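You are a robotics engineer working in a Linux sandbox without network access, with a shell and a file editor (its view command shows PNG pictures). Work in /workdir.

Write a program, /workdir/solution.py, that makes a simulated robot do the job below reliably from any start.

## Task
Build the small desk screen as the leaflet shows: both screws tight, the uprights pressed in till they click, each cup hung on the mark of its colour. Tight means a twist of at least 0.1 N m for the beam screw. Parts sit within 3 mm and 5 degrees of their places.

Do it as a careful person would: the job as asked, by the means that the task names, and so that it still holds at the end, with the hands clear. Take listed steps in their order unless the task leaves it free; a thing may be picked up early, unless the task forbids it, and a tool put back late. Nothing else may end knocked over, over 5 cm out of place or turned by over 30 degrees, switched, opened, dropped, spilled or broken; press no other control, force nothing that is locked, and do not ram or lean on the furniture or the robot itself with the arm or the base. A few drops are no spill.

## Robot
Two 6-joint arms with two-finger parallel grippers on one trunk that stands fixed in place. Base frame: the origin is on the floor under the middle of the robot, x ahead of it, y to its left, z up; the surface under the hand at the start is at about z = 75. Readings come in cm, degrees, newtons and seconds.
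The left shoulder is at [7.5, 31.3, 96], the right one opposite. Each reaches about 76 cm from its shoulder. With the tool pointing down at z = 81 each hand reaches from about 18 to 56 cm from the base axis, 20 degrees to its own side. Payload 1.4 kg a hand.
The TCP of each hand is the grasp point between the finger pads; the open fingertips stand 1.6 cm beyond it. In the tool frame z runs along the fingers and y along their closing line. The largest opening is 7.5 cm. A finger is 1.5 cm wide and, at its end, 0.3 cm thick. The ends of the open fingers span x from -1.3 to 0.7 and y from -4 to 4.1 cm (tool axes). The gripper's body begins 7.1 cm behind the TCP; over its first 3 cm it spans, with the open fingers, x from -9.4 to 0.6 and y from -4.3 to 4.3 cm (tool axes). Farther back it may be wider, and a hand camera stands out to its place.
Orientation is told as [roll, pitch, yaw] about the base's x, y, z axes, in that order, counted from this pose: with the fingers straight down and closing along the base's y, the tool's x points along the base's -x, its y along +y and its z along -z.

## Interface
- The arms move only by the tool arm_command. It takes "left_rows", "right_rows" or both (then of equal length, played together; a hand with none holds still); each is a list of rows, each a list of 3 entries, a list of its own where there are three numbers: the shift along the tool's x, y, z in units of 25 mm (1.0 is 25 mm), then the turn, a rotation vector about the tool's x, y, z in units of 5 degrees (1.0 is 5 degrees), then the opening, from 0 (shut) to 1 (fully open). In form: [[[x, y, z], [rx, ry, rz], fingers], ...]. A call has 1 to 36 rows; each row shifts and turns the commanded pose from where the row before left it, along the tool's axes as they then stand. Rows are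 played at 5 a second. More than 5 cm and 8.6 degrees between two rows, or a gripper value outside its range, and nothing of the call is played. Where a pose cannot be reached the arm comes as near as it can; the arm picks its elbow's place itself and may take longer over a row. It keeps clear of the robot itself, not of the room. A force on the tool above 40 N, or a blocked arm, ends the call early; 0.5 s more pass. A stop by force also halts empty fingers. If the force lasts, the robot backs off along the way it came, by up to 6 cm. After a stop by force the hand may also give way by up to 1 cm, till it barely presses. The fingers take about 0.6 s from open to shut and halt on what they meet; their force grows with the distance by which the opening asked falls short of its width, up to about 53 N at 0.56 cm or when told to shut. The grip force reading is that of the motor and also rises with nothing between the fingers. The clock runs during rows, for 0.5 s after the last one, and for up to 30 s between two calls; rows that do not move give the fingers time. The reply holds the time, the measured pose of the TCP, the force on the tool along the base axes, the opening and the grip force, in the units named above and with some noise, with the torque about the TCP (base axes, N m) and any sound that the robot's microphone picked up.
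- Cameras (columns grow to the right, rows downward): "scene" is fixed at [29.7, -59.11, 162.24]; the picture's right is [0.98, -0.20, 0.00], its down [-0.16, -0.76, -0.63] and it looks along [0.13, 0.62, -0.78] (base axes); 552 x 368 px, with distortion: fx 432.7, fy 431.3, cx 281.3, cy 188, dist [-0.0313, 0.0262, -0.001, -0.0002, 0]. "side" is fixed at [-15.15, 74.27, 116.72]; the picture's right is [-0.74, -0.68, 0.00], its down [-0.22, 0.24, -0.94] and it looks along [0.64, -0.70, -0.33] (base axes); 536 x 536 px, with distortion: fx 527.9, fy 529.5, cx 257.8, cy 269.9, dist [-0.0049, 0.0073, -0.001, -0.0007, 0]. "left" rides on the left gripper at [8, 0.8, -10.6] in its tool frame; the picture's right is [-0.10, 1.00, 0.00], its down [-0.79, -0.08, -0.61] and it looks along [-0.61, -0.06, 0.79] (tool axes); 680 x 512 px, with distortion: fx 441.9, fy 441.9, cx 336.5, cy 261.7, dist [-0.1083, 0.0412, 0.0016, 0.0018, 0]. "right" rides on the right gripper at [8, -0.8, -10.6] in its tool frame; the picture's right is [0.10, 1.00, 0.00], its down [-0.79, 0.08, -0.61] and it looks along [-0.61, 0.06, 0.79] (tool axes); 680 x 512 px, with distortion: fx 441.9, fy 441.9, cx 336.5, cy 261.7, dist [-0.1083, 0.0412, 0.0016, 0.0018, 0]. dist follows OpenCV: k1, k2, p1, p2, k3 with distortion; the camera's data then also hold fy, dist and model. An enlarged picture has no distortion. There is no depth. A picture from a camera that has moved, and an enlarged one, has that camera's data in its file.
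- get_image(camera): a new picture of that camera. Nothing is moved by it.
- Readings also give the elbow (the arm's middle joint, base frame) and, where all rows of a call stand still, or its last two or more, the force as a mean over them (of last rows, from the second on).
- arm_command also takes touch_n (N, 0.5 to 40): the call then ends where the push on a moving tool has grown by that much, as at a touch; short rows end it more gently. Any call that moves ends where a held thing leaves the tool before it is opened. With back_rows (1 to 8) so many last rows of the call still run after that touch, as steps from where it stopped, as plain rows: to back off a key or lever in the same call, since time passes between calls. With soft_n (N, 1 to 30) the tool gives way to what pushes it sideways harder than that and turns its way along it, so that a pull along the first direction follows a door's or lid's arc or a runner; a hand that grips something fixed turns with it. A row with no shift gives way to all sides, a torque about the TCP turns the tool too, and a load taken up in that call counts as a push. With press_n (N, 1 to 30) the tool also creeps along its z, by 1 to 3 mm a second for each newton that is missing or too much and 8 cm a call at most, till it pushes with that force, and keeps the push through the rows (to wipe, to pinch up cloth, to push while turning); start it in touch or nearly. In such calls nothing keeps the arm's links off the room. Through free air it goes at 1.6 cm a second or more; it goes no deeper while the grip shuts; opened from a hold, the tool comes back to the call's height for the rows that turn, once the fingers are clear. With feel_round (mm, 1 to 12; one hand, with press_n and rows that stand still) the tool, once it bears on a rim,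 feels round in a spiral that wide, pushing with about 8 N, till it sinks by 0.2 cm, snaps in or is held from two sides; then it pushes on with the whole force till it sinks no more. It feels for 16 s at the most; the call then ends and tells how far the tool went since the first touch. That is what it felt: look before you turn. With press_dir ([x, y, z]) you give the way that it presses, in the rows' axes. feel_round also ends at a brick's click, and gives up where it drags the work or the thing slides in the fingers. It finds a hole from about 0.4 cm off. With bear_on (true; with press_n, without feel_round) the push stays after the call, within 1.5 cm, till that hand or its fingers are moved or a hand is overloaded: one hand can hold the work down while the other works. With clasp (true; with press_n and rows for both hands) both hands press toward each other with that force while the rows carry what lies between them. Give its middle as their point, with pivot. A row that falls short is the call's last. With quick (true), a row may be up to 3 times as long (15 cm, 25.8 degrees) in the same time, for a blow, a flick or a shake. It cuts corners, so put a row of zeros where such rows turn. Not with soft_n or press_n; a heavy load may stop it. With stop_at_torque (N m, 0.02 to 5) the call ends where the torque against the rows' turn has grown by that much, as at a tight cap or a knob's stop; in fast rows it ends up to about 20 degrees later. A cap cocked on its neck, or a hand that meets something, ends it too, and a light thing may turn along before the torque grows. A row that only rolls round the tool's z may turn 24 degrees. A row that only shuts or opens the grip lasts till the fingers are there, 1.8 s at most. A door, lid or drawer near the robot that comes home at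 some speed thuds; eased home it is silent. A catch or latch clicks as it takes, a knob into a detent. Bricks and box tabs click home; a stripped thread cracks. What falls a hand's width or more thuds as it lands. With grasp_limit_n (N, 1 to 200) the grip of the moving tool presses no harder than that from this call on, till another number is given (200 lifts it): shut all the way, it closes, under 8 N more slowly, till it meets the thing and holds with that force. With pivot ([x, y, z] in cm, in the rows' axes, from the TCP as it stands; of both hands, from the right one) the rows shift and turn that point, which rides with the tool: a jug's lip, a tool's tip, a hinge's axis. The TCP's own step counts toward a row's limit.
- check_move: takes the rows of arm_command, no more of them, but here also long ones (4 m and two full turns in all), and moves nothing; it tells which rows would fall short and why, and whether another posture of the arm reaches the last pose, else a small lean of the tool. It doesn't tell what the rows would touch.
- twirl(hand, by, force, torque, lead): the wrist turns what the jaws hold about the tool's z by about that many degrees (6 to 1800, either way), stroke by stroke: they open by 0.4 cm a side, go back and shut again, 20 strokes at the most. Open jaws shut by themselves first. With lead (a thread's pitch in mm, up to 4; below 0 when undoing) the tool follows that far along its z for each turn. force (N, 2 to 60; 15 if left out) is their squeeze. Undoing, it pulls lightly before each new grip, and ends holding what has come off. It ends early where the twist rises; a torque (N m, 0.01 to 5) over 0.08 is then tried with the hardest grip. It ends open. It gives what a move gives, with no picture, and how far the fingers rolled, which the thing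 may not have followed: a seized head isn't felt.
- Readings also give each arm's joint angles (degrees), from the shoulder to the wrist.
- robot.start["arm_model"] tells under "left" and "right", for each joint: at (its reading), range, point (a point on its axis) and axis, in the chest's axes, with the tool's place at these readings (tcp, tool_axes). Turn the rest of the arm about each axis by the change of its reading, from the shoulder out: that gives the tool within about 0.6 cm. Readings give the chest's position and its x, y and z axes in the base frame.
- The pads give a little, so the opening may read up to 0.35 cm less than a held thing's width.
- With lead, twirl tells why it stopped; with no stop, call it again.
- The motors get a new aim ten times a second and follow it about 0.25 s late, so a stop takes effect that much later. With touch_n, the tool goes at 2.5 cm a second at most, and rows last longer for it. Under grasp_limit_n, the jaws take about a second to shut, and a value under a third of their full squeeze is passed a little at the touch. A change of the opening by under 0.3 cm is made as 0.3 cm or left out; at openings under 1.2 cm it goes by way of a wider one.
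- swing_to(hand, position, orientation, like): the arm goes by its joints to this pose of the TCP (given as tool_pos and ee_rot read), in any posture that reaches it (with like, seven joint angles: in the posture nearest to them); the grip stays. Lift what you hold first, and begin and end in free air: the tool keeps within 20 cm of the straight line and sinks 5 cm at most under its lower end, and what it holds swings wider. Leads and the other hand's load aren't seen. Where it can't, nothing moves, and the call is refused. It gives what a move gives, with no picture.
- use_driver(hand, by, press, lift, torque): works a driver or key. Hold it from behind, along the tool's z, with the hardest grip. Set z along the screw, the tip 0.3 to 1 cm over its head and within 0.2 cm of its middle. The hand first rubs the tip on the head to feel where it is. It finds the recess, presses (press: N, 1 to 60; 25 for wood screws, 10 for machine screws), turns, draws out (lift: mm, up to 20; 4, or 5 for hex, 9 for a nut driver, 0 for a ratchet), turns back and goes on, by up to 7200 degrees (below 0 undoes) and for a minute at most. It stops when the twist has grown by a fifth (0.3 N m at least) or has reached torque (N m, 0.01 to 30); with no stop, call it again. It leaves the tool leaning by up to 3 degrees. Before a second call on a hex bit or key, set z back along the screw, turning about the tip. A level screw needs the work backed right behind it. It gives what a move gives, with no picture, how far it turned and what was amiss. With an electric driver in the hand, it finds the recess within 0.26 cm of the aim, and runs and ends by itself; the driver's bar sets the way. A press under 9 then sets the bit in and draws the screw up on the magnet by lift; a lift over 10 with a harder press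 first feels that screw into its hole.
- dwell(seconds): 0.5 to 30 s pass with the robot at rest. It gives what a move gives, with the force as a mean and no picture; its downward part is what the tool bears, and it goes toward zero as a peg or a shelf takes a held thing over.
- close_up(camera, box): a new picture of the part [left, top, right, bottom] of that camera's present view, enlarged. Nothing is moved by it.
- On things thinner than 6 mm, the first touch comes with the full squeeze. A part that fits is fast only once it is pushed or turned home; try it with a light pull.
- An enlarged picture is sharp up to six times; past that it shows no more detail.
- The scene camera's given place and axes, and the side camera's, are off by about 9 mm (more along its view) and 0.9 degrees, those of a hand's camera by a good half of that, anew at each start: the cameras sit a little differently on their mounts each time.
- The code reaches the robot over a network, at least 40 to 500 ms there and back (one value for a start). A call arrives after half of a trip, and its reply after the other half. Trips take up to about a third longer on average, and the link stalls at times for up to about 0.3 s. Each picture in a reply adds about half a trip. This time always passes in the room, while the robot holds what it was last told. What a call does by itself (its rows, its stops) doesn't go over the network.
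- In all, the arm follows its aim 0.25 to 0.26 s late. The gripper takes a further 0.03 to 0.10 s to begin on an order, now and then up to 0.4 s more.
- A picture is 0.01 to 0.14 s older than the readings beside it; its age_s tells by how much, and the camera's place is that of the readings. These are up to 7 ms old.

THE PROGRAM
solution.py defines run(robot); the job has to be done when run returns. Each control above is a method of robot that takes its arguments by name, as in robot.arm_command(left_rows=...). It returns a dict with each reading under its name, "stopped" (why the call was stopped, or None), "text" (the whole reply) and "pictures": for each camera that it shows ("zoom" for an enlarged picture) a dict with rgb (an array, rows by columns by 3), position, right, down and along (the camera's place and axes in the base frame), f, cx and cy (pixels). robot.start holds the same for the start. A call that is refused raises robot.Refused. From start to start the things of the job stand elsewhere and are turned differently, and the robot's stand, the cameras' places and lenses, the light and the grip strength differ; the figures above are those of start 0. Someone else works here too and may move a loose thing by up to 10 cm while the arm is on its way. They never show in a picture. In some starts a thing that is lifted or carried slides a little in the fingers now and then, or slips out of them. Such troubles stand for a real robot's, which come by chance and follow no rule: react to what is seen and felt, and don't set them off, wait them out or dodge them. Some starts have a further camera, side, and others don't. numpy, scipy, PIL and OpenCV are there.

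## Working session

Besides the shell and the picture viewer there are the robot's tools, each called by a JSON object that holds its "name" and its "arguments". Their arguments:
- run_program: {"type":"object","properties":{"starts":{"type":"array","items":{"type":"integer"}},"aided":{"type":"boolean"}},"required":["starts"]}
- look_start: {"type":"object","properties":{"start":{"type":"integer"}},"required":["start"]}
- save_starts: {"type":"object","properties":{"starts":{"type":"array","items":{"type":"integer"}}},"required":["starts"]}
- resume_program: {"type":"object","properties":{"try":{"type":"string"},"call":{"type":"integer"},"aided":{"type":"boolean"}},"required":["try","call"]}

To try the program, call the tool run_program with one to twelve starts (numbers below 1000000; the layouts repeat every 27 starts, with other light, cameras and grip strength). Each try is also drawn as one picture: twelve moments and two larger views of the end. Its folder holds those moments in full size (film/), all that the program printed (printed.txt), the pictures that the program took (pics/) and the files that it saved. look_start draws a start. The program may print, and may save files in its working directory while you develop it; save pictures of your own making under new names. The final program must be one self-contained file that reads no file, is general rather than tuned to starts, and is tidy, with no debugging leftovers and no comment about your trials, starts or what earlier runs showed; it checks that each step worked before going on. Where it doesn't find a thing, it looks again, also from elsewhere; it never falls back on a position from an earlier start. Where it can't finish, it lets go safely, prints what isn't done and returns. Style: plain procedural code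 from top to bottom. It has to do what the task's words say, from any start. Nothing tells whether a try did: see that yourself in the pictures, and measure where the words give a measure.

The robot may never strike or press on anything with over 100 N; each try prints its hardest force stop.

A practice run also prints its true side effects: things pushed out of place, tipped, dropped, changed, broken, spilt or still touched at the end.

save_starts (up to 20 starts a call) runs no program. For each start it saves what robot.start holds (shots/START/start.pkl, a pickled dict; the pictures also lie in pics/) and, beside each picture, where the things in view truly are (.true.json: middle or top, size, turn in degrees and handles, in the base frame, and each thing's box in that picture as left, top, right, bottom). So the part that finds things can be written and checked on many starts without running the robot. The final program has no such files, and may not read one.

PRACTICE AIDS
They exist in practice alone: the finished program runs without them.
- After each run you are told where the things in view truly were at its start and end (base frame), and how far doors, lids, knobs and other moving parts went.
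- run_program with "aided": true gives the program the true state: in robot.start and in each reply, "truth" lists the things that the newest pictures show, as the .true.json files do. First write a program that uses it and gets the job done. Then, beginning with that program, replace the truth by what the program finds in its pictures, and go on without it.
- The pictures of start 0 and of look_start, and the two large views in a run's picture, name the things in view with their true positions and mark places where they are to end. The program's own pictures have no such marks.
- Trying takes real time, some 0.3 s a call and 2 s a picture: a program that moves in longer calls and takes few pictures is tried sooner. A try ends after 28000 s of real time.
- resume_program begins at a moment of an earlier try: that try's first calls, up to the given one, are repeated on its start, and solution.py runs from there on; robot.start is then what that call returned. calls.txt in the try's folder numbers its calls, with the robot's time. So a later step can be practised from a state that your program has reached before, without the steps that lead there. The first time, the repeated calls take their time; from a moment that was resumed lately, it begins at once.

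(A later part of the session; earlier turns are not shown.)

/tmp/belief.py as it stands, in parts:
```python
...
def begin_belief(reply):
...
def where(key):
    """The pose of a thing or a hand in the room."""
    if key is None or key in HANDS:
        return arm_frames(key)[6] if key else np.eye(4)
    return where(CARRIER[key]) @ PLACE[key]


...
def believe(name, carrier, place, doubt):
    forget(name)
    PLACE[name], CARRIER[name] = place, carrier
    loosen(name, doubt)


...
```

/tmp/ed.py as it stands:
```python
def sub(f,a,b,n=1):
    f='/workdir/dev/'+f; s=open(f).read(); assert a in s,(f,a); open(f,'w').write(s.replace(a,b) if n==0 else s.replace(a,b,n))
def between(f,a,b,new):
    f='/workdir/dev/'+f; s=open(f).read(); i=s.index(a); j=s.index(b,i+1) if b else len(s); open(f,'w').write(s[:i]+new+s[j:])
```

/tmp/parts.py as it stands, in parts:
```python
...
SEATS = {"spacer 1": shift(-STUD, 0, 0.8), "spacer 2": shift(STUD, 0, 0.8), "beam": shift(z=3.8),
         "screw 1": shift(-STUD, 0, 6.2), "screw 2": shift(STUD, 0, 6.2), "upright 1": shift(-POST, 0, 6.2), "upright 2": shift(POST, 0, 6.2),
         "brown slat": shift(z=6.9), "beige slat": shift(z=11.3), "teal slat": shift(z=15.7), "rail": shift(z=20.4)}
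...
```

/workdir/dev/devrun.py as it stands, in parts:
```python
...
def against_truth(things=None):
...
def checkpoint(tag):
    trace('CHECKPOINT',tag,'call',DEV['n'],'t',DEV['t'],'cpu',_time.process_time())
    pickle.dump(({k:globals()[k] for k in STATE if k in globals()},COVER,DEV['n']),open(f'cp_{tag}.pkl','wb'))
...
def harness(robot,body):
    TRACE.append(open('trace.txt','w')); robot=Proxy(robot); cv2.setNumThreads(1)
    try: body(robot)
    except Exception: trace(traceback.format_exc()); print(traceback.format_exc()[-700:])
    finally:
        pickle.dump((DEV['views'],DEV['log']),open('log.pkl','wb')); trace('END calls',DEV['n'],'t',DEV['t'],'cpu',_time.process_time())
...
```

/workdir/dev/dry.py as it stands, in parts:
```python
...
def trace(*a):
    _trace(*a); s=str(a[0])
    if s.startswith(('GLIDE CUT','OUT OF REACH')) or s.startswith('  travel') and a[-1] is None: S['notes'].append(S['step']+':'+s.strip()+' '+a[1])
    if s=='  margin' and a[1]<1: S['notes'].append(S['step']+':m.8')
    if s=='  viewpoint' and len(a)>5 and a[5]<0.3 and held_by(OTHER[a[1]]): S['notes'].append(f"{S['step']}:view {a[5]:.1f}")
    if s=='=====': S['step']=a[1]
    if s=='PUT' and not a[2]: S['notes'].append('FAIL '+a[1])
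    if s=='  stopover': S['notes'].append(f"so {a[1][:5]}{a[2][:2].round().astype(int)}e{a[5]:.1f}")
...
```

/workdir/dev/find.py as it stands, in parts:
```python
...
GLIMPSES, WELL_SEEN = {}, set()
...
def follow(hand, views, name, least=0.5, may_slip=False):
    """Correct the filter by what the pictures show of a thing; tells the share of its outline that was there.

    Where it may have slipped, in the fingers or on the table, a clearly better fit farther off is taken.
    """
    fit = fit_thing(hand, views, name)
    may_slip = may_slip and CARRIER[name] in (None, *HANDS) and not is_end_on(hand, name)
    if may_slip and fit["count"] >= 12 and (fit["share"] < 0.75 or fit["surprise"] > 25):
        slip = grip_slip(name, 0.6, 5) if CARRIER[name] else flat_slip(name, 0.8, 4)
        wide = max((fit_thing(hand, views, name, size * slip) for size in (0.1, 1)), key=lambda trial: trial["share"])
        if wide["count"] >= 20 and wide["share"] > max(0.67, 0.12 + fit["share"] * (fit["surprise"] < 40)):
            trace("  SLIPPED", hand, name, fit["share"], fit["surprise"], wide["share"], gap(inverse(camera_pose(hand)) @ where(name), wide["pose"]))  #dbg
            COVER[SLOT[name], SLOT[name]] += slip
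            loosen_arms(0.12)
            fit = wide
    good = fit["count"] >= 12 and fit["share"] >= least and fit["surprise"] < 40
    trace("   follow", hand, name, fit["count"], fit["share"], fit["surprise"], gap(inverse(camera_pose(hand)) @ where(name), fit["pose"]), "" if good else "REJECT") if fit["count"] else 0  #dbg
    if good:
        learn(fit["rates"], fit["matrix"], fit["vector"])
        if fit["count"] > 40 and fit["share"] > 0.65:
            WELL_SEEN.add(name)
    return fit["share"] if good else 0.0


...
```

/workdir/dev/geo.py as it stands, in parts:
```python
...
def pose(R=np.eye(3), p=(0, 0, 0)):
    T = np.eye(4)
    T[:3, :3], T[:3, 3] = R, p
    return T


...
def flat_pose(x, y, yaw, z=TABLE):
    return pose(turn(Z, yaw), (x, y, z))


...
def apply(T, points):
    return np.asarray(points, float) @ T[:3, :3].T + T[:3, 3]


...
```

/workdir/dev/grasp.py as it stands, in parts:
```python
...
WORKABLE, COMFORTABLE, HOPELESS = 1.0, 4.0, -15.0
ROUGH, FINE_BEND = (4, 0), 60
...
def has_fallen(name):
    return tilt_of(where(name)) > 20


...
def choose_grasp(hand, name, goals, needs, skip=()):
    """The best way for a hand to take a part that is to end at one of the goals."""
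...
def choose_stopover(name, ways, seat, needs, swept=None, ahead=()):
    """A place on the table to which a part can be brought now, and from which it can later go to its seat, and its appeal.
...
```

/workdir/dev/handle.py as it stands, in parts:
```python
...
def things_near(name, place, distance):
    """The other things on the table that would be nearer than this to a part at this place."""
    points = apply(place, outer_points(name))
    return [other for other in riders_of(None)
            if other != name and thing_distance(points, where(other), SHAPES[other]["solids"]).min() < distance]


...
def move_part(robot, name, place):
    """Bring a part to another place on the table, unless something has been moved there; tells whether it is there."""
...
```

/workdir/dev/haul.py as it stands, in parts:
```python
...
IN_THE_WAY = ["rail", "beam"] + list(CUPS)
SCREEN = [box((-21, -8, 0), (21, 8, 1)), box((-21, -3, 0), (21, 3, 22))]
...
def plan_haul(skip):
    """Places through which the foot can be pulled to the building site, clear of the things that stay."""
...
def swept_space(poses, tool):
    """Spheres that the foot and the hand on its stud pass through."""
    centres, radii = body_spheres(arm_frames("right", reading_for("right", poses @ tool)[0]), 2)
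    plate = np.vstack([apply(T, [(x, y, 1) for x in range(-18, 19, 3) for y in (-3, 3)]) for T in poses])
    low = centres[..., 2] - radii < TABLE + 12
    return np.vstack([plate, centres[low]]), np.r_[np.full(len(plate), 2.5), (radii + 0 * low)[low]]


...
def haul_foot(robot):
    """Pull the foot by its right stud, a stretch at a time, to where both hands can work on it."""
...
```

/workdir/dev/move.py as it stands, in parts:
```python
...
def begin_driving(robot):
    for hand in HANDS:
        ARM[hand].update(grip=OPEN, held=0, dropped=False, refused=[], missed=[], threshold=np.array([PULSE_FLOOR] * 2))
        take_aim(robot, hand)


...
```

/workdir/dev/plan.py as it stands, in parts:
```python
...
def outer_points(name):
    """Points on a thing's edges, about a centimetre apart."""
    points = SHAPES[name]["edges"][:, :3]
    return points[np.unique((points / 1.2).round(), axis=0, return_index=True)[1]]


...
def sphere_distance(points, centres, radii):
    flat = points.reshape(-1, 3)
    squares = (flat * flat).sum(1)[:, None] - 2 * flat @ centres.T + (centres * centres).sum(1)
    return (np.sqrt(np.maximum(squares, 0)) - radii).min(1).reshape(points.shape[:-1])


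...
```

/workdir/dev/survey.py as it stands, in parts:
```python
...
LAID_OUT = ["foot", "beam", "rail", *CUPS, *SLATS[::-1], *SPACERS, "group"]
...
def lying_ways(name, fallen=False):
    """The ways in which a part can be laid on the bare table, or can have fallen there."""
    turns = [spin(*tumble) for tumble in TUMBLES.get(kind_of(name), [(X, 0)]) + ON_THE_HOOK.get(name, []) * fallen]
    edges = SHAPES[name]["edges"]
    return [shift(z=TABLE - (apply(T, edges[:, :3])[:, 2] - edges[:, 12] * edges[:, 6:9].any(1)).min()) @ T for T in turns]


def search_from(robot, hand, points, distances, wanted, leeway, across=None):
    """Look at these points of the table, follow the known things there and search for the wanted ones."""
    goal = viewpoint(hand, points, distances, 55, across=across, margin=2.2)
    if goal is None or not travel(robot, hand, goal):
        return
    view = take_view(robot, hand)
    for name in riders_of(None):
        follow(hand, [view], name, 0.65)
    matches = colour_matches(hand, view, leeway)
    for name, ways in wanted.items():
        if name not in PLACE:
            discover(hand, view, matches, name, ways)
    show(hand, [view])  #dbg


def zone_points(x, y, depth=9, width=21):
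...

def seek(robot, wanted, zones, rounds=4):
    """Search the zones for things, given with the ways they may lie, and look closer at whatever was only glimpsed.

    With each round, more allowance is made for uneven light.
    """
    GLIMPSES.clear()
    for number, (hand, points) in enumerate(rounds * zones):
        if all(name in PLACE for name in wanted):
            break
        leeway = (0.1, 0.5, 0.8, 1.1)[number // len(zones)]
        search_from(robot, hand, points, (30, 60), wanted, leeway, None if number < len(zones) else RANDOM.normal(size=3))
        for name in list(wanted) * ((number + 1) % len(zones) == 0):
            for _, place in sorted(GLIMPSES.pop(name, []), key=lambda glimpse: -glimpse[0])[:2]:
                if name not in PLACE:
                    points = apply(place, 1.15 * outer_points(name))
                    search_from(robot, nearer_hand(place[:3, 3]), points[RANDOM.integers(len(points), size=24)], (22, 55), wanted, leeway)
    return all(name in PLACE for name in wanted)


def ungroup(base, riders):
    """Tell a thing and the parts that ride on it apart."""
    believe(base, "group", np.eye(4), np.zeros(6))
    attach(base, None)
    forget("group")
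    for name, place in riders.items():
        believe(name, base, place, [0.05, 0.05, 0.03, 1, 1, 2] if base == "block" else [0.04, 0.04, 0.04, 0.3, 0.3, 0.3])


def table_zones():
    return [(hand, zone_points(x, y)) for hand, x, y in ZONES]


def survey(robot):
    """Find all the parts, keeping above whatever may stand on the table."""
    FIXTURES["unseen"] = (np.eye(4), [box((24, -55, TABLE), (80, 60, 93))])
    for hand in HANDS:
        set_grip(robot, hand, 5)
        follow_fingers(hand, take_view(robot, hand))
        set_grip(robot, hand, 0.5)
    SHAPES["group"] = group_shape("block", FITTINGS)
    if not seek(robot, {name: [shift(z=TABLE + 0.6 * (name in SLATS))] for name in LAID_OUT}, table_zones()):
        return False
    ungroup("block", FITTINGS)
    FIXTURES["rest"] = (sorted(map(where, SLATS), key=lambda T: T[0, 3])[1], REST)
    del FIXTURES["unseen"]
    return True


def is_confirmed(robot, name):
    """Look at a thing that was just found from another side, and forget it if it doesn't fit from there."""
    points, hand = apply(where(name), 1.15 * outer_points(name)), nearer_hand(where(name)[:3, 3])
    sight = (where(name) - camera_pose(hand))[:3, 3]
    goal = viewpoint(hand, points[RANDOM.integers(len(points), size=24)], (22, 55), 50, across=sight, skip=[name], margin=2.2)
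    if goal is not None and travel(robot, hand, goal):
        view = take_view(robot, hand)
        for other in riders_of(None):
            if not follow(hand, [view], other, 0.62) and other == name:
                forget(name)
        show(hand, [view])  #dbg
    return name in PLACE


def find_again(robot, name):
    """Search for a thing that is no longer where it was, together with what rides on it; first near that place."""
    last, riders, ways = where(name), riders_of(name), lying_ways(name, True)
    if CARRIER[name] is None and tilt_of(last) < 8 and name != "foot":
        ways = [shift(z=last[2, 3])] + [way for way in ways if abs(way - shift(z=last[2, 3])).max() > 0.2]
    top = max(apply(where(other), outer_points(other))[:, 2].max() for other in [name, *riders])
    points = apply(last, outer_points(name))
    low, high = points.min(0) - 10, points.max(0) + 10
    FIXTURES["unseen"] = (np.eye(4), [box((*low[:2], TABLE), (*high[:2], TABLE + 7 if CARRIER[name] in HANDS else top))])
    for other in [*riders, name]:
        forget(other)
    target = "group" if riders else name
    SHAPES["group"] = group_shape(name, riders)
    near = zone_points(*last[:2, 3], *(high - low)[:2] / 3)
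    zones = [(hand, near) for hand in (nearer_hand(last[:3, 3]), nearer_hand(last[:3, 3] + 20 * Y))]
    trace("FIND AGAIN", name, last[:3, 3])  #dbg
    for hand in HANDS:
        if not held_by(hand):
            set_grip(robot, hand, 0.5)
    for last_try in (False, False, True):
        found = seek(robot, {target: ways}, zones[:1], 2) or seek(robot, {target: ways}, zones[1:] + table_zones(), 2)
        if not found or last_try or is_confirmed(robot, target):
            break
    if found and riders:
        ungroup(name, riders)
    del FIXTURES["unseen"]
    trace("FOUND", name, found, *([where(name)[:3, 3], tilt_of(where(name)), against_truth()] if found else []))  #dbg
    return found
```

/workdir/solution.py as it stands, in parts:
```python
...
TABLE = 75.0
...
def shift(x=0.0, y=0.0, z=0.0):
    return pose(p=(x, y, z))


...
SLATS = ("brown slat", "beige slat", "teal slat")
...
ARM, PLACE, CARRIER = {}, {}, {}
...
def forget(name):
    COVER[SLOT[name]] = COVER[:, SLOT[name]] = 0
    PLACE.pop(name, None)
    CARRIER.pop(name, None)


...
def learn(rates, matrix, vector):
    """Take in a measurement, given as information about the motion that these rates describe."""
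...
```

View /tmp/g.png

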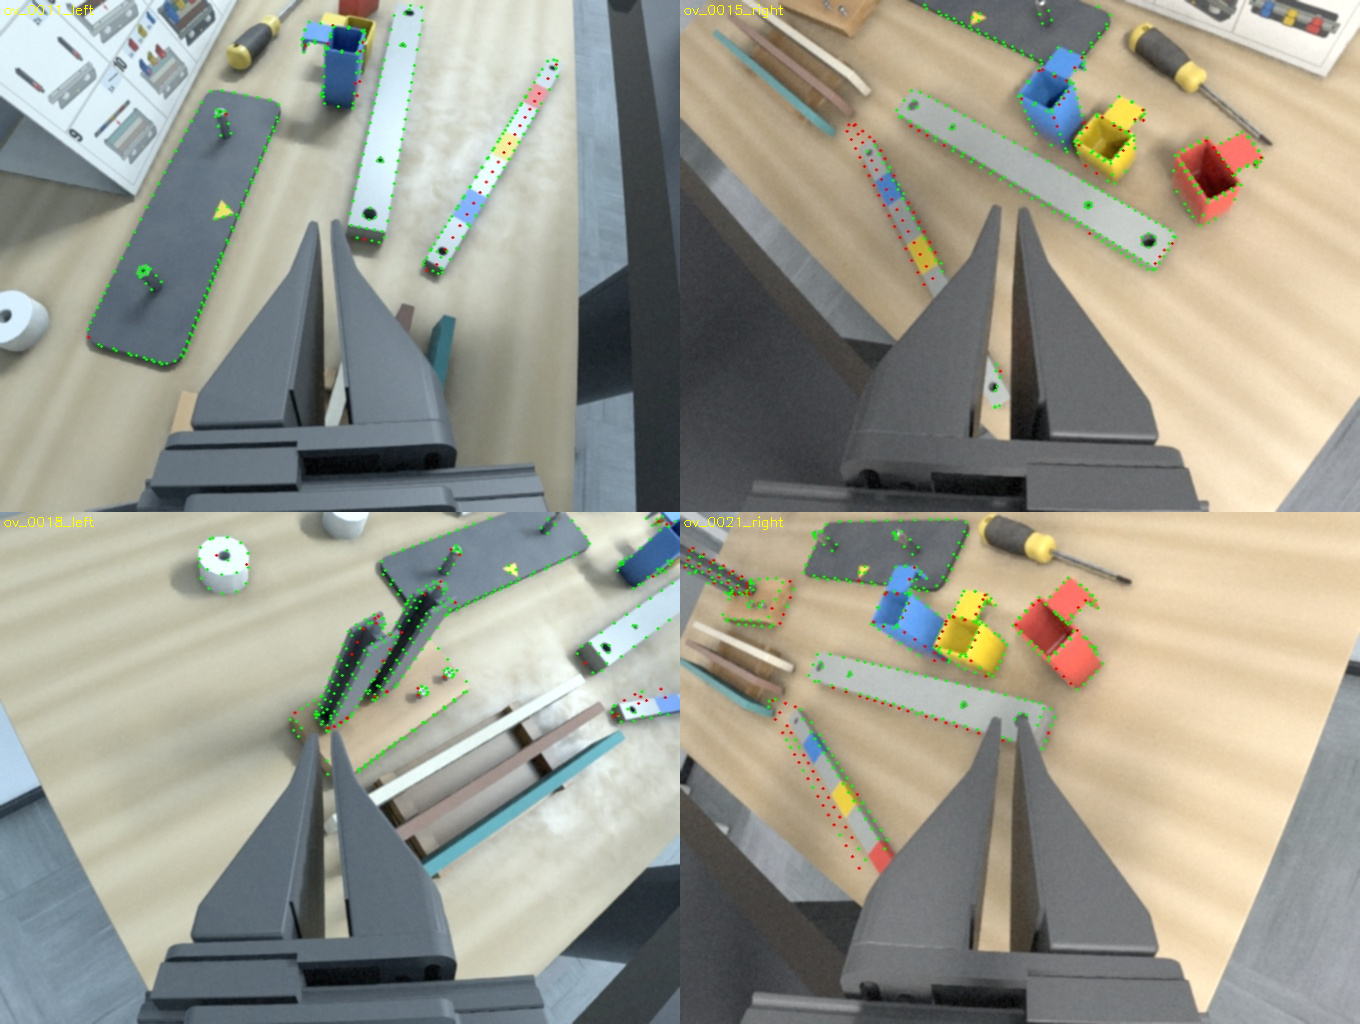

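```bash
cd /workdir && cat > dev/t62.py <<'E'
import glob,re,collections
tot=0; bad=[]; never=[]
for f in sorted(glob.glob('/workdir/runs/0[45]*/trace.txt')):
    s=open(f).read()
    if 'CHECKPOINT survey' in s: s=s[:s.index('CHECKPOINT survey')]
    elif 'RESULT' not in s: continue
    seen=collections.defaultdict(list)
    for m in re.finditer(r'follow \w+ (.*?) (\d+) (\d\.\d\d) (\S+) \[',s):
        if int(m[2])>40:
            tot+=1; seen[m[1]].append(float(m[3])*(float(m[4])<40))
            if float(m[3])<0.55 or float(m[4])>40: bad.append((f.split('/')[-2],m[1],m[2],m[3],m[4]))
    never.append([n for n in ['foot','beam','rail','pen','clip','note','teal slat','beige slat','brown slat','spacer 1','spacer 2','group'] if not seen[n] or seen[n][-1]<0.65])
print(tot,len(bad)); [print(b) for b in bad]
print(len(never),sum(map(len,never))/len(never),collections.Counter(n for l in never for n in l))
E
python3 dev/t62.py; grep -n WELL_SEEN dev/{find,look,survey,grasp,handle,haul,mate,screw,build,plan,move}.py
```

```text
2065 192
('040_start19', 'clip', '41', '0.39', '3.05')
('040_start19', 'clip', '88', '0.39', '0.37')
('040_start28', 'spacer 1', '43', '0.45', '1.86')
('040_start33', 'beam', '154', '0.44', '4.36')
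('040_start33', 'clip', '85', '0.46', '6.29')
('041_start2', 'pen', '106', '0.10', '0.31')
('041_start2', 'clip', '135', '0.41', '0.07')
('041_start2', 'note', '179', '0.52', '1.69')
('041_start2', 'pen', '98', '0.19', '0.07')
('041_start2', 'clip', '133', '0.31', '0.02')
('041_start2', 'note', '148', '0.53', '0.93')
('041_start2', 'pen', '142', '0.09', '0.31')
('041_start2', 'clip', '152', '0.27', '0.04')
('041_start2', 'pen', '157', '0.17', '0.12')
('041_start2', 'clip', '154', '0.28', '0.07')
('041_start2', 'pen', '161', '0.11', '0.04')
('041_start2', 'clip', '151', '0.27', '0.11')
('041_start2', 'pen', '107', '0.31', '10.34')
('041_start2', 'clip', '164', '0.51', '23.00')
('041_start2', 'note', '96', '0.25', '0.68')
('041_start2', 'pen', '99', '0.21', '0.49')
('041_start2', 'pen', '118', '0.15', '0.02')
('041_start2', 'clip', '167', '0.31', '0.21')
('041_start2', 'note', '68', '0.30', '0.20')
('041_start2', 'pen', '91', '0.23', '0.33')
('041_start2', 'clip', '104', '0.33', '0.12')
('041_start2', 'note', '169', '0.52', '1.82')
('041_start3', 'beam', '218', '0.48', '21.67')
('041_start3', 'rail', '166', '0.41', '2.60')
('041_start3', 'beam', '153', '0.33', '4.97')
('041_start3', 'rail', '130', '0.40', '1.75')
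('041_start3', 'group', '127', '0.49', '6.25')
('041_start3', 'foot', '61', '0.51', '0.33')
('041_start3', 'beam', '132', '0.28', '13.74')
('041_start3', 'rail', '210', '0.41', '3.26')
('041_start3', 'foot', '48', '0.58', '40.66')
('041_start3', 'beam', '155', '0.36', '28.47')
('041_start3', 'rail', '186', '0.33', '3.99')
('041_start3', 'beam', '172', '0.26', '11.44')
('041_start3', 'rail', '88', '0.48', '10.67')
('041_start3', 'beam', '130', '0.29', '14.28')
('041_start3', 'rail', '122', '0.30', '10.19')
('041_start3', 'rail', '208', '0.27', '35.00')
('041_start3', 'beam', '168', '0.48', '8.56')
('041_start3', 'rail', '228', '0.40', '6.36')
('041_start3', 'clip', '64', '0.63', '48.01')
('041_start3', 'beam', '248', '1.00', '73.73')
('041_start3', 'rail', '188', '0.48', '27.93')
('041_start3', 'clip', '72', '0.42', '8.08')
('041_start4', 'spacer 1', '42', '0.53', '0.02')
('041_start4', 'rail', '211', '0.14', '0.54')
('041_start4', 'pen', '98', '0.18', '0.46')
('041_start4', 'clip', '162', '0.00', '0.00')
('041_start4', 'rail', '118', '0.12', '0.11')
('041_start4', 'pen', '52', '0.46', '0.17')
('041_start4', 'clip', '123', '0.51', '5.25')
('041_start4', 'rail', '140', '0.00', '0.00')
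('041_start4', 'clip', '171', '0.43', '1.08')
('041_start4', 'rail', '267', '0.16', '0.21')
('041_start4', 'clip', '147', '0.32', '0.83')
('041_start4', 'rail', '153', '0.13', '0.07')
('041_start4', 'clip', '51', '0.39', '0.06')
('041_start4', 'rail', '188', '0.12', '0.54')
('041_start4', 'rail', '87', '0.28', '0.14')
('041_start4', 'clip', '42', '0.37', '0.14')
('041_start4', 'foot', '42', '0.31', '0.65')
('041_start4', 'clip', '154', '0.25', '1.39')
('041_start4', 'rail', '84', '0.21', '1.33')
('041_start4', 'rail', '146', '0.09', '0.52')
('041_start4', 'pen', '61', '0.53', '0.13')
('041_start4', 'rail', '89', '0.23', '1.69')
('041_start4', 'rail', '129', '0.22', '0.75')
('041_start4', 'beam', '186', '0.51', '4.31')
('041_start4', 'rail', '133', '0.24', '5.49')
('041_start4', 'clip', '119', '0.10', '1.63')
('041_start4', 'rail', '191', '0.32', '0.98')
('041_start4', 'clip', '142', '0.49', '39.55')
('041_start4', 'rail', '166', '0.10', '0.09')
('041_start4', 'clip', '120', '0.50', '0.75')
('041_start4', 'rail', '107', '0.24', '1.17')
('041_start4', 'clip', '83', '0.31', '0.11')
('041_start4', 'rail', '121', '0.27', '0.18')
('041_start4', 'rail', '140', '0.15', '0.80')
('041_start4', 'pen', '105', '0.10', '0.22')
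('041_start4', 'foot', '44', '0.44', '0.60')
('041_start4', 'rail', '105', '0.12', '1.34')
('041_start4', 'clip', '171', '0.25', '1.25')
('041_start4', 'note', '118', '0.20', '0.09')
('041_start4', 'rail', '115', '0.16', '0.17')
('041_start4', 'clip', '84', '0.33', '0.34')
('041_start4', 'rail', '162', '0.09', '0.26')
('041_start4', 'rail', '172', '0.11', '0.15')
('041_start4', 'clip', '113', '0.27', '0.35')
('041_start4', 'rail', '146', '0.13', '0.03')
('041_start4', 'clip', '73', '0.51', '0.72')
('041_start4', 'rail', '176', '0.05', '0.02')
('041_start4', 'rail', '71', '0.18', '0.08')
('041_start4', 'clip', '44', '0.22', '0.07')
('041_start4', 'note', '47', '0.43', '0.06')
('041_start4', 'rail', '110', '0.17', '4.34')
('041_start4', 'clip', '130', '0.19', '0.03')
('041_start4', 'rail', '66', '0.23', '0.45')
('041_start4', 'rail', '204', '0.12', '2.83')
('041_start4', 'rail', '89', '0.29', '0.57')
('041_start4', 'rail', '136', '0.16', '1.36')
('041_start4', 'beam', '267', '0.51', '9.88')
('041_start4', 'rail', '121', '0.21', '0.36')
('041_start4', 'clip', '134', '0.40', '1.36')
('041_start4', 'rail', '154', '0.16', '1.89')
('041_start4', 'rail', '174', '0.26', '1.68')
('041_start4', 'clip', '153', '0.17', '14.22')
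('041_start4', 'rail', '47', '0.11', '0.02')
('041_start4', 'note', '124', '0.44', '0.06')
('041_start4', 'rail', '180', '0.19', '0.13')
('041_start4', 'pen', '94', '0.25', '0.20')
('041_start4', 'clip', '87', '0.38', '0.38')
('041_start4', 'rail', '131', '0.15', '0.08')
('041_start4', 'pen', '78', '0.27', '0.07')
('041_start4', 'clip', '50', '0.32', '0.09')
('041_start4', 'foot', '74', '0.32', '12.21')
('041_start4', 'rail', '188', '0.20', '0.80')
('041_start4', 'pen', '160', '0.05', '0.47')
('041_start4', 'clip', '165', '0.09', '0.31')
('041_start4', 'note', '56', '0.00', '0.00')
('041_start4', 'pen', '86', '0.38', '0.03')
('041_start4', 'rail', '115', '0.16', '0.09')
('041_start4', 'pen', '100', '0.24', '0.08')
('041_start4', 'clip', '95', '0.00', '0.00')
('041_start4', 'note', '112', '0.18', '0.02')
('041_start4', 'clip', '105', '0.24', '1.82')
('041_start4', 'note', '145', '0.09', '0.01')
('041_start4', 'foot', '136', '0.27', '2.16')
('041_start4', 'pen', '149', '0.25', '7.45')
('041_start4', 'clip', '42', '0.37', '0.15')
('041_start4', 'rail', '177', '0.18', '0.25')
('041_start4', 'pen', '52', '0.47', '0.62')
('041_start4', 'clip', '90', '0.38', '8.72')
('041_start4', 'note', '89', '0.41', '1.15')
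('041_start4', 'rail', '145', '0.14', '0.05')
('041_start4', 'pen', '99', '0.27', '0.03')
('041_start4', 'clip', '65', '0.40', '0.03')
('041_start4', 'rail', '206', '0.17', '0.15')
('041_start4', 'pen', '133', '0.06', '0.09')
('041_start4', 'clip', '152', '0.17', '0.48')
('041_start4', 'foot', '75', '0.49', '5.45')
('041_start4', 'pen', '135', '0.42', '4.19')
('041_start4', 'clip', '181', '0.25', '2.21')
('041_start4', 'note', '103', '0.38', '1.50')
('041_start4', 'rail', '47', '0.16', '0.23')
('041_start4', 'pen', '138', '0.16', '0.05')
('041_start4', 'clip', '113', '0.31', '1.20')
('041_start4', 'note', '159', '0.25', '0.63')
('041_start4', 'clip', '89', '0.14', '0.01')
('041_start4', 'note', '177', '0.33', '3.71')
('041_start6', 'upright 1', '219', '0.05', '0.01')
('041_start6', 'teal slat', '153', '0.37', '0.11')
('041_start6', 'beige slat', '160', '0.25', '0.44')
('041_start6', 'brown slat', '138', '0.22', '0.79')
('041_start6', 'upright 1', '227', '0.20', '0.34')
('041_start6', 'teal slat', '96', '0.39', '0.14')
('041_start6', 'beige slat', '104', '0.20', '0.03')
('041_start6', 'brown slat', '145', '0.30', '0.08')
('041_start6', 'teal slat', '92', '0.30', '0.07')
('041_start6', 'beige slat', '97', '0.25', '0.01')
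('041_start6', 'brown slat', '70', '0.22', '0.00')
('041_start6', 'teal slat', '91', '0.34', '0.23')
('041_start6', 'beige slat', '113', '0.29', '0.07')
('041_start6', 'brown slat', '68', '0.36', '0.05')
('041_start6', 'teal slat', '103', '0.39', '0.47')
('041_start6', 'beige slat', '86', '0.32', '0.01')
('041_start6', 'brown slat', '122', '0.31', '0.01')
('041_start8', 'brown slat', '164', '0.28', '0.50')
('041_start8', 'teal slat', '48', '0.25', '0.00')
('041_start8', 'beige slat', '114', '0.25', '0.25')
('041_start8', 'brown slat', '133', '0.28', '0.04')
('041_start8', 'teal slat', '129', '0.39', '0.06')
('041_start8', 'beige slat', '102', '0.21', '1.24')
('042_start54', 'foot', '88', '0.24', '15.30')
('042_start57', 'beam', '156', '0.90', '44.74')
('042_start57', 'rail', '155', '0.98', '46.21')
('043_start62', 'spacer 1', '43', '0.39', '0.03')
('043_start65', 'spacer 1', '43', '0.52', '0.35')
('044_start71', 'spacer 1', '42', '0.53', '0.80')
('044_start72', 'spacer 1', '43', '0.44', '0.15')
('044_start73', 'clip', '97', '0.38', '8.30')
('044_start73', 'clip', '97', '0.45', '1.77')
('044_start82', 'spacer 2', '42', '0.40', '0.36')
('051_start1006', 'beige slat', '70', '0.10', '0.14')
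('051_start1006', 'beige slat', '70', '0.31', '0.04')
('051_start1006', 'beige slat', '45', '0.14', '0.19')
('051_start1026', 'foot', '107', '0.24', '7.36')
('051_start1035', 'spacer 1', '43', '0.47', '0.40')
71 3.4507042253521125 Counter({'spacer 2': 59, 'teal slat': 38, 'spacer 1': 35, 'beige slat': 27, 'brown slat': 25, 'note': 19, 'group': 17, 'clip': 13, 'pen': 6, 'beam': 3, 'rail': 2, 'foot': 1})
dev/find.py:15:GLIMPSES, WELL_SEEN = {}, set()
dev/find.py:198:            WELL_SEEN.add(name)
dev/handle.py:68:    WELL_SEEN.clear()
dev/handle.py:70:        if name in PLACE and name not in WELL_SEEN:
```

```bash
cd /workdir/dev && cat > t61.py <<'E'
import ed
ed.sub('find.py','GLIMPSES, WELL_SEEN = {}, set()','GLIMPSES, BORNE_OUT = {}, {}')
ed.sub('find.py','''        if fit["count"] > 40 and fit["share"] > 0.65:
            WELL_SEEN.add(name)
''','''    if fit["count"] > 40:
        BORNE_OUT[name] = fit["share"] * (fit["surprise"] < 40)
''')
ed.sub('find.py','''        learn(fit["rates"], fit["matrix"], fit["vector"])
    elif fit:''','''        learn(fit["rates"], fit["matrix"], fit["vector"])
        BORNE_OUT.pop(name, None)
    elif fit:''')
ed.sub('handle.py','WELL_SEEN.clear()','BORNE_OUT.clear()')
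ed.sub('handle.py','name not in WELL_SEEN','BORNE_OUT.get(name, 0) < 0.65')
ed.sub('survey.py','''    """Look at these points of the table, follow the known things there and search for the wanted ones."""''','''    """Look at these points of the table, follow the known things there, drop finds that are belied and search for what is wanted."""''')
ed.sub('survey.py','''    for name, ways in wanted.items():
        if name not in PLACE:
''','''    for name, ways in wanted.items():
        if BORNE_OUT.get(name, 1) < 0.4:
            trace("  BELIED", name) if name in PLACE else 0  #dbg
            forget(name)
        if name not in PLACE:
''')
ed.sub('survey.py','def seek(robot, wanted, zones, rounds=4):','def seek(robot, wanted, zones, rounds):')
s=open('survey.py').read()
i=s.index('def is_confirmed'); j=s.index('def find_again'); conf=s[i:j]
s=s[:i]+s[j:]
s=s.replace('def ungroup(',conf+'''def find_things(robot, wanted, *searches):
    """Seek things by one search after another, and anew where a second picture doesn't bear them out; tells whether all were found."""
    for last_try in (False, False, True):
        found = any(seek(robot, wanted, zones, rounds) for zones, rounds in searches)
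        if not found or last_try or all([BORNE_OUT.get(name, 0) > 0.65 or is_confirmed(robot, name) for name in wanted]):
            return found


def ungroup(''')
open('survey.py','w').write(s)
ed.sub('survey.py','''    if not seek(robot, {name: [shift(z=TABLE + 0.6 * (name in SLATS))] for name in LAID_OUT}, table_zones()):''','''    if not find_things(robot, {name: [shift(z=TABLE + 0.6 * (name in SLATS))] for name in LAID_OUT}, (table_zones(), 4)):''')
ed.between('survey.py','''    for last_try in (False, False, True):
        found = seek(robot, {target''','    if found and riders:','''    found = find_things(robot, {target: ways}, (zones[:1], 2), (zones[1:] + table_zones(), 3))
''')
ed.sub('survey.py','''            if not follow(hand, [view], other, 0.62) and other == name:
''','''            if not follow(hand, [view], other, 0.62) and other == name:
                trace("  UNCONFIRMED", name)  #dbg
''')
E
python3 t61.py && sed -n 15,125p survey.py; python3 mk.py devrun x6 && python3 -m py_compile ../solution.py && echo ok
```

```text
    return [shift(z=TABLE - (apply(T, edges[:, :3])[:, 2] - edges[:, 12] * edges[:, 6:9].any(1)).min()) @ T for T in turns]


def search_from(robot, hand, points, distances, wanted, leeway, across=None):
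    """Look at these points of the table, follow the known things there, drop finds that are belied and search for what is wanted."""
    goal = viewpoint(hand, points, distances, 55, across=across, margin=2.2)
    if goal is None or not travel(robot, hand, goal):
        return
    view = take_view(robot, hand)
    for name in riders_of(None):
        follow(hand, [view], name, 0.65)
    matches = colour_matches(hand, view, leeway)
    for name, ways in wanted.items():
        if BORNE_OUT.get(name, 1) < 0.4:
            trace("  BELIED", name) if name in PLACE else 0  #dbg
            forget(name)
        if name not in PLACE:
            discover(hand, view, matches, name, ways)
    show(hand, [view])  #dbg


def zone_points(x, y, depth=9, width=21):
    return [(x + a * depth, y + b * width, TABLE + 2) for a, b in product((-1, 0, 1), repeat=2)]


def nearer_hand(point):
    hand = "left" if point[1] > 0 else "right"
    return OTHER[hand] if held_by(hand) else hand


def seek(robot, wanted, zones, rounds):
    """Search the zones for things, given with the ways they may lie, and look closer at whatever was only glimpsed.

    With each round, more allowance is made for uneven light.
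    """
    GLIMPSES.clear()
    for number, (hand, points) in enumerate(rounds * zones):
        if all(name in PLACE for name in wanted):
            break
        leeway = (0.1, 0.5, 0.8, 1.1)[number // len(zones)]
        search_from(robot, hand, points, (30, 60), wanted, leeway, None if number < len(zones) else RANDOM.normal(size=3))
        for name in list(wanted) * ((number + 1) % len(zones) == 0):
            for _, place in sorted(GLIMPSES.pop(name, []), key=lambda glimpse: -glimpse[0])[:2]:
                if name not in PLACE:
                    points = apply(place, 1.15 * outer_points(name))
                    search_from(robot, nearer_hand(place[:3, 3]), points[RANDOM.integers(len(points), size=24)], (22, 55), wanted, leeway)
    return all(name in PLACE for name in wanted)


def is_confirmed(robot, name):
    """Look at a thing that was just found from another side, and forget it if it doesn't fit from there."""
    points, hand = apply(where(name), 1.15 * outer_points(name)), nearer_hand(where(name)[:3, 3])
    sight = (where(name) - camera_pose(hand))[:3, 3]
    goal = viewpoint(hand, points[RANDOM.integers(len(points), size=24)], (22, 55), 50, across=sight, skip=[name], margin=2.2)
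    if goal is not None and travel(robot, hand, goal):
        view = take_view(robot, hand)
        for other in riders_of(None):
            if not follow(hand, [view], other, 0.62) and other == name:
                trace("  UNCONFIRMED", name)  #dbg
                forget(name)
        show(hand, [view])  #dbg
    return name in PLACE


def find_things(robot, wanted, *searches):
    """Seek things by one search after another, and anew where a second picture doesn't bear them out; tells whether all were found."""
    for last_try in (False, False, True):
        found = any(seek(robot, wanted, zones, rounds) for zones, rounds in searches)
        if not found or last_try or all([BORNE_OUT.get(name, 0) > 0.65 or is_confirmed(robot, name) for name in wanted]):
            return found


def ungroup(base, riders):
    """Tell a thing and the parts that ride on it apart."""
    believe(base, "group", np.eye(4), np.zeros(6))
    attach(base, None)
    forget("group")
    for name, place in riders.items():
        believe(name, base, place, [0.05, 0.05, 0.03, 1, 1, 2] if base == "block" else [0.04, 0.04, 0.04, 0.3, 0.3, 0.3])


def table_zones():
    return [(hand, zone_points(x, y)) for hand, x, y in ZONES]


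def survey(robot):
    """Find all the parts, keeping above whatever may stand on the table."""
    FIXTURES["unseen"] = (np.eye(4), [box((24, -55, TABLE), (80, 60, 93))])
    for hand in HANDS:
        set_grip(robot, hand, 5)
        follow_fingers(hand, take_view(robot, hand))
        set_grip(robot, hand, 0.5)
    SHAPES["group"] = group_shape("block", FITTINGS)
    if not find_things(robot, {name: [shift(z=TABLE + 0.6 * (name in SLATS))] for name in LAID_OUT}, (table_zones(), 4)):
        return False
    ungroup("block", FITTINGS)
    FIXTURES["rest"] = (sorted(map(where, SLATS), key=lambda T: T[0, 3])[1], REST)
    del FIXTURES["unseen"]
    return True


def find_again(robot, name):
    """Search for a thing that is no longer where it was, together with what rides on it; first near that place."""
    last, riders, ways = where(name), riders_of(name), lying_ways(name, True)
    if CARRIER[name] is None and tilt_of(last) < 8 and name != "foot":
        ways = [shift(z=last[2, 3])] + [way for way in ways if abs(way - shift(z=last[2, 3])).max() > 0.2]
    top = max(apply(where(other), outer_points(other))[:, 2].max() for other in [name, *riders])
    points = apply(last, outer_points(name))
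    low, high = points.min(0) - 10, points.max(0) + 10
    FIXTURES["unseen"] = (np.eye(4), [box((*low[:2], TABLE), (*high[:2], TABLE + 7 if CARRIER[name] in HANDS else top))])
    for other in [*riders, name]:
ok
```

```bash
cd /workdir/dev && cat > t61.py <<'E'
import ed
ed.between('haul.py','def clear_the_way','def stud_of','''def set_aside(robot, name, foot, swept):
    """Move a part out of the swept spheres, and off any other thing that it slips onto meanwhile; the foot will end at this pose."""
    for attempt in range(4):
        if name not in PLACE:
            break
        in_the_way = sphere_distance(apply(where(name), outer_points(name)), *swept).min() < 1.2
        if not in_the_way and not (attempt and things_near(name, where(name), 0.3)):
            break
        place, worth = choose_stopover(name, lying_ways(name)[:1], foot @ SEATS[name], (3, FINE_BEND), swept, [(foot, SCREEN)])
        if worth > HOPELESS or place is not None and has_fallen(name):
            move_part(robot, name, place)
        checkpoint("parked_" + name)  #dbg


def clear_the_way(robot):
    """Set aside the parts that lie where the foot has to pass."""
    poses = np.vstack([where("foot")[None], plan_haul(IN_THE_WAY)])
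    swept = swept_space(poses, choose_grasp("right", "foot", poses[-1:], (0, 0), IN_THE_WAY)["tool"])
    for name in 2 * IN_THE_WAY:
        set_aside(robot, name, poses[-1], swept)


''')
E
python3 t61.py; cat > x7.py <<'E'
def body(robot):
    begin_belief(robot.start); begin_driving(robot); LAID_OUT.remove('rail'); ok=survey(robot)
    trace('RESULT',ok,against_truth())
    believe('rail',None,flat_pose(31,-10,-90)@shift(z=0),np.zeros(6)); trace(where('rail'))
    PLACE['rail'][2,3]=80
    find_again(robot,'rail')
    clear_the_way(robot); haul_foot(robot); robot.get_image(camera='scene'); trace('RESULT',against_truth())
def run(robot): harness(robot,body)
E
python3 mk.py devrun x7; grep -n "def flat_pose" -A4 geo.py; sed -n 80,125p mate.py
```

```text
57:def flat_pose(x, y, yaw, z=TABLE):
58-    return pose(turn(Z, yaw), (x, y, z))
59-
60-
61:def flat_poses(places):
62-    """The poses of any number of places (x, y, yaw)."""
63-    T, angle = np.zeros(places.shape[:-1] + (4, 4)) + np.eye(4), np.radians(places[..., 2])
64-    T[..., 0, 0], T[..., 0, 1], T[..., 1, 0], T[..., 1, 1] = np.cos(angle), -np.sin(angle), np.sin(angle), np.cos(angle)
65-    T[..., :2, 3] = places[..., :2]
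        goal = viewpoint(OTHER[hand], points, (15 + span / 2, 42 + span), 20, others, camera_pose(hand)[:3, 2], [name], 2.5)
        if goal is not None and travel(robot, OTHER[hand], goal):
            return True
    return False


def watch(robot, name, eyes):
    """Look closely at a part and at its seat; tells for each of the two whether it was seen."""
    spots = [(tip, 3.5 if name in SPACERS else 2.5) for tip in apply(where(name), tips_of(name))]
    loosen(name, [0.01, 0.01, 0.01, 0.1, 0.1, 0.1])
    seen = {"part": False, "seat": False}
    for eye in eyes:
        shares = look(robot, eye, ["foot", *SUPPORTS.get(kind_of(name), []), name], spots)
        seen["part"] |= shares[name] > 0
        seen["seat"] |= any(shares[support] > 0 for support in SUPPORTS.get(kind_of(name), ["foot"]))
        trace("  watch", eye, name, list(shares.values()), seat_miss(name), "sd", np.sqrt(np.diag(relative_rates(name, "foot") @ COVER @ relative_rates(name, "foot").T)))  #dbg
    return seen


def shoulder_lines(hand, name):
    """How far each tip of the part moves for one degree of the shoulder."""
    return np.array([joint_rates(arm_frames(hand), shift(*tip))[:3] @ SHOULDER for tip in apply(where(name), tips_of(name))])


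def waiting_place(hand, name, height, room, aside=(0, 0)):
    """Where a part waits above a narrow place, so that a turn of the shoulder alone takes its tips through.

    A long part waits tilted, as its far end will sink faster. A slat that is between the uprights isn't pulled back.
    """
    lines, heights = shoulder_lines(hand, name), tip_misses(name)[:, 2]
    if name in SLATS and heights.min() < entry_of(name) - 0.25:
        heights = np.where(heights < height - 0.25, heights, np.maximum(heights, height + 0.4))
    else:
        level = height - 0.6 * (name in SLATS)
        heights = level + (height + 2 * room[2] - level) * lines[:, 2] / lines[:, 2].max()
    slope = np.degrees((heights[0] - heights[-1]) / max(np.ptp(tips_of(name)[:, 0]), 1))
    back = (heights.mean() - height) * lines.mean(0) / lines[:, 2].mean()
    return shift(*back) @ seat_of(name) @ shift(*aside, height) @ spin(Y, slope)


def line_up(robot, hand, name, eyes, height, room, aside):
    """Hold a part at its waiting place, by turns nudging it and looking; tells whether it is near."""
    tip = tip_of(name)
    for attempt in range(6):
        goal = waiting_place(hand, name, height, room, aside)
        miss = np.linalg.norm(gap(where(name) @ tip, goal @ tip) / room)
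```

{"name": "resume_program", "arguments": {"try": "046_start91", "call": 60, "aided": true}}

```text
start 91: the program ran to its end; ended at 910 s after 345 calls; force stops 0; side effects: none; picture: runs/052_start91/film.png
truly, at the start (base frame, cm): screen foot middle [61.5, 12.0, 77.4], turned -90.0 degrees; round spacer middle [70.0, 36.5, 76.5], turned -168.0 degrees; round spacer middle [59.8, 42.7, 76.5], turned -166.0 degrees; short beam middle [42.2, -10.3, 76.2], turned -84.0 degrees; felt slat middle [28.7, 28.5, 77.8], turned -91.0 degrees; felt slat middle [32.5, 28.4, 77.8], turned -91.0 degrees; felt slat middle [24.9, 28.6, 77.8], turned -91.0 degrees; top rail middle [29.6, -9.2, 75.7], turned -98.0 degrees; pen cup middle [51.4, -7.8, 79.4], turned -93.0 degrees; clip cup middle [51.9, -15.7, 77.7], turned -92.0 degrees; note cup middle [51.4, -25.3, 78.4], turned -98.0 degrees; grooved upright middle [52.2, 42.0, 84.5], turned -93.0 degrees; beam screw middle [48.4, 28.7, 77.2], turned 177.0 degrees; grooved upright middle [51.8, 36.0, 84.5], turned -93.0 degrees; slat rest middle [28.7, 28.5, 76.0], turned -91.0 degrees; fittings block middle [50.3, 35.8, 76.1], turned -93.0 degrees
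truly, at the end (base frame, cm): screen foot middle [36.9, 3.7, 77.4], turned -139.0 degrees; round spacer middle [70.0, 36.5, 76.5], turned -168.0 degrees; round spacer middle [59.8, 42.7, 76.5], turned -166.0 degrees; short beam middle [39.0, -41.9, 76.2], turned 159.0 degrees; felt slat middle [28.7, 28.5, 77.8], turned -91.0 degrees; felt slat middle [32.5, 28.4, 77.8], turned -91.0 degrees; felt slat middle [24.9, 28.6, 77.8], turned -91.0 degrees; top rail middle [20.3, -26.7, 75.7], turned 180.0 degrees; pen cup middle [42.9, 20.1, 79.4], turned -94.0 degrees; clip cup middle [42.2, -32.7, 77.7], turned -131.0 degrees; note cup middle [51.4, -25.8, 78.4], turned -93.0 degrees; beam screw middle [48.1, 32.9, 77.2], turned 174.0 degrees; grooved upright middle [52.1, 42.0, 84.5], turned -96.0 degrees; beam screw middle [47.7, 28.9, 77.2], turned 174.0 degrees; grooved upright middle [51.4, 36.1, 84.5], turned -96.0 degrees; slat rest middle [28.7, 28.5, 76.0], turned -91.0 degrees
```

```bash
cd /workdir && grep -vE "follow|viewpoint|likely|SHOW|fingers|discover|REPLY|travel|settle|pulse" runs/052_start91/trace.txt | cut -c1-330 | head -90
```

```text
  way 8 0 3 0.00
  track left 23 miss [0.08 0.18 0.02 0.16 0.76 -0.67]
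  track right 18 miss [0.11 0.42 -0.43 0.41 -0.52 0.58]
  track left 11 miss [0.01 -0.01 0.13 -0.29 -0.52 -0.26]
  track right 8 miss [0.09 -0.77 0.14 -0.25 0.44 -0.38]
  way 8 0 3 0.00
  track left 13 miss [-0.09 -0.39 -0.03 0.03 -0.52 0.17]
  track left 7 miss [-0.06 -0.27 -0.00 -0.03 -0.45 -0.08]
  track left 6 miss [0.14 -0.42 -0.25 0.11 -0.39 -0.32]
  track left 19 miss [-0.06 -0.44 0.23 0.29 0.50 0.00]
  track right 18 miss [0.05 -0.32 0.28 -0.17 0.24 -0.26]
  track left 21 miss [0.08 -0.24 0.04 -0.10 -0.18 -0.26]
  track left 24 miss [-0.06 -0.82 0.79 -0.13 0.67 0.18]
RESULT True ((foot [0.70 -0.30 -0.00] -0.06 0) (beam [0.62 -0.33 -0.00] 0.04 0) (pen [0.66 -0.35 0.01] 0.40 0) (clip [0.72 -0.30 -0.00] -0.37 0) (spacer 1 [0.72 -0.33 -0.00] 0.00 0) (note [0.68 -0.29 -0.00] 0.02 0) (beige slat [0.75 -0.25 -0.00] -0.50 0) (brown slat [0.75 -0.36 -0.00] -0.43 0) (teal slat [0.75 -0.24 -0.00] -0.49
[0.00 1.00 0.00 31.00 -1.00 0.00 0.00 -10.00 0.00 0.00 1.00 75.00 0.00 0.00 0.00 1.00]
FIND AGAIN rail [31.00 -10.00 80.00]
  track right 14 miss [-0.25 -0.02 0.04 0.30 -0.68 -0.11]
  track right 9 miss [0.07 0.22 0.02 -0.05 0.56 0.05]
  track right 12 miss [-0.13 -0.17 -0.10 -0.38 -0.60 0.21]
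FOUND rail True [35.77 -23.94 76.74] 6.08 ((foot [0.70 -0.33 -0.01] -0.05 0) (beam [0.61 -0.36 -0.00] 0.05 0) (pen [0.65 -0.37 0.01] 0.32 0) (clip [0.71 -0.31 -0.00] -0.30 0) (spacer 1 [0.70 -0.34 0.00] -0.00 0) (note [0.67 -0.32 -0.00] 0.08 0) (beige slat [0.72 -0.26 -0.00] -0.51 0) (brown slat [0.71 -0.37 0.00] -0.45 0) (teal 
  haul plan [39.91 -0.14 -149.59] 0.32 3.56
  grasp right foot appeal 5.66 8.00 7.91 at [10.07 -0.20 2.76] lean 45.00 1.20 elbow (107.36 107.36)
  stopover beam [39.48 -42.04 75.00] -21.52 appeal 7.67 7.67 7.67 cost 2.35 142
  track right 10 miss [0.19 -0.00 0.19 0.03 0.12 -0.42]
  is there rail 0.98
ROLL (rail)
  grasp left beam appeal -2009.54 -91.39 -985.27 at [2.00 0.00 2.14] lean 30.00 4.00 elbow (13.98 13.98)
  grasp right beam appeal 7.67 8.00 8.00 at [0.00 0.00 2.06] lean 5.00 4.00 elbow (91.15 88.78)
  track left 23 miss [0.01 -0.08 -0.56 0.22 -0.28 0.19]
  track right 29 miss [0.02 -0.27 -0.05 0.16 0.14 -0.28]
  is there beam 1.00
  track right 14 miss [0.04 -0.45 0.13 0.27 0.09 -0.05]
  is there beam 1.00
  track right 10 miss [0.03 -0.57 0.46 -0.02 0.09 -0.08]
  gripped beam 3.99 4.00 [-0.00 -0.05 -0.10 0.45 -0.11 -0.08]
  track right 5 miss [0.07 0.58 0.64 -1.05 0.42 -0.04] beam [0.00 -0.28 -0.13 0.14 -0.18 -0.00]
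  track right 6 miss [-0.05 0.59 0.61 -0.90 0.40 0.05] beam [0.00 -0.27 -0.13 0.15 -0.17 -0.01]
  in hand beam [-0.02 0.03 -0.12 0.59 0.18 0.08] 3.99
  margin 1.60 [-0.43 2.82]
  margin 1.60 [-0.43 2.82]
  margin 1.60 [-0.43 2.82]
  way 28 57 4 25.41
  track right 45 miss [-0.02 0.08 -0.28 -0.20 0.04 0.20] beam [0.00 -0.24 -0.11 0.26 -0.00 0.00]
  SLIPPED right beam 0.16 2.34 0.98 [0.01 -0.01 -0.53 0.03 -0.29 -0.02]
  track right 8 miss [-0.00 -0.60 -0.10 0.47 0.03 0.16] beam [0.00 -0.23 -0.10 0.27 -0.01 0.00]
  track right 8 miss [0.02 0.58 -0.49 -0.02 -0.00 0.03]
  is there beam 1.00
CHECKPOINT parked_beam call 81 t 352.80 cpu 63.24
  stopover pen [43.54 19.83 75.00] -94.13 appeal 6.00 6.00 6.50 cost 1.16 2500
  track left 20 miss [0.06 -0.32 -0.19 -0.05 0.76 -0.30]
  is there beige slat 0.97
ROLL (beige slat block)
  grasp left pen appeal 6.00 8.00 8.00 at [0.00 -1.34 8.20] lean 40.00 4.60 elbow (132.75 128.74)
  grasp right pen appeal 5.00 8.00 8.00 at [0.00 -3.21 8.20] lean 40.00 0.28 elbow (47.54 40.13)
  track right 13 miss [0.14 0.22 -0.32 0.08 -0.08 -0.02]
  way 8 22 5 0.00
  track left 41 miss [0.03 -0.91 0.75 0.09 -0.46 0.19]
  is there pen 0.92
  track left 6 miss [0.12 -0.62 -0.18 0.55 -0.20 0.07]
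  is there pen 0.87
  track left 5 miss [0.01 -0.97 0.39 0.05 0.02 0.20]
  gripped pen 4.55 4.60 [-0.09 -0.00 -0.09 0.08 0.12 -0.01]
  track left 5 miss [0.03 0.61 0.48 -0.27 0.03 -0.09] pen [0.00 -0.40 -0.23 -0.26 0.20 -0.03]
  track left 6 miss [0.01 1.15 -0.09 0.09 -0.01 -0.01] pen [0.00 -0.40 -0.23 -0.23 0.21 -0.03]
  in hand pen [0.03 -0.12 -0.02 -0.30 0.08 -0.05] 4.55
  track left 35 miss [0.20 0.20 -0.60 0.88 -0.21 0.02] pen [0.00 -0.26 -0.22 -0.38 0.08 -0.02]
  track left 10 miss [0.06 -0.39 -0.23 0.81 0.00 0.03] pen [0.00 -0.26 -0.21 -0.38 0.08 -0.02]
  track left 8 miss [-0.00 0.16 -0.06 -0.47 0.00 -0.04]
  is there pen 0.89
CHECKPOINT parked_pen call 112 t 424.00 cpu 70.27
  stopover clip [43.03 -33.17 75.00] -130.99 appeal 5.50 7.50 5.50 cost 0.88 2500
  track right 23 miss [-0.20 -0.33 -0.54 -0.16 0.43 0.03]
  is there beam 0.99
  track right 8 miss [-0.11 0.35 -0.33 0.21 0.59 -0.47]
  is there note 0.78
  track right 4 miss [0.11 0.23 0.36 -0.04 -0.43 -0.09]
  is there rail 0.00
  way 8 0 3 0.00
  track right 30 miss [0.17 -0.11 -0.50 -0.27 -0.52 0.16]
  is there rail 0.00
FIND AGAIN rail [35.84 -23.93 76.76]
  track right 12 miss [0.07 0.06 0.09 -0.54 -0.42 0.09]
  track right 10 miss [0.11 0.06 -0.62 0.08 -0.40 -0.20]
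  track right 7 miss [-0.06 0.04 -0.50 0.29 0.32 0.11]
  track right 9 miss [-0.04 0.28 -0.51 -0.21 -0.49 0.38]
  way 8 0 4 0.00
  track left 27 miss [-0.00 -0.00 -0.15 0.71 0.77 -0.33]
  track right 12 miss [0.02 -0.12 -0.07 0.19 -0.50 0.37]
  track left 12 miss [-0.00 -0.26 0.02 -0.03 -0.28 -0.12]
  track right 10 miss [-0.07 -0.06 -0.23 -0.15 -0.69 0.02]
```

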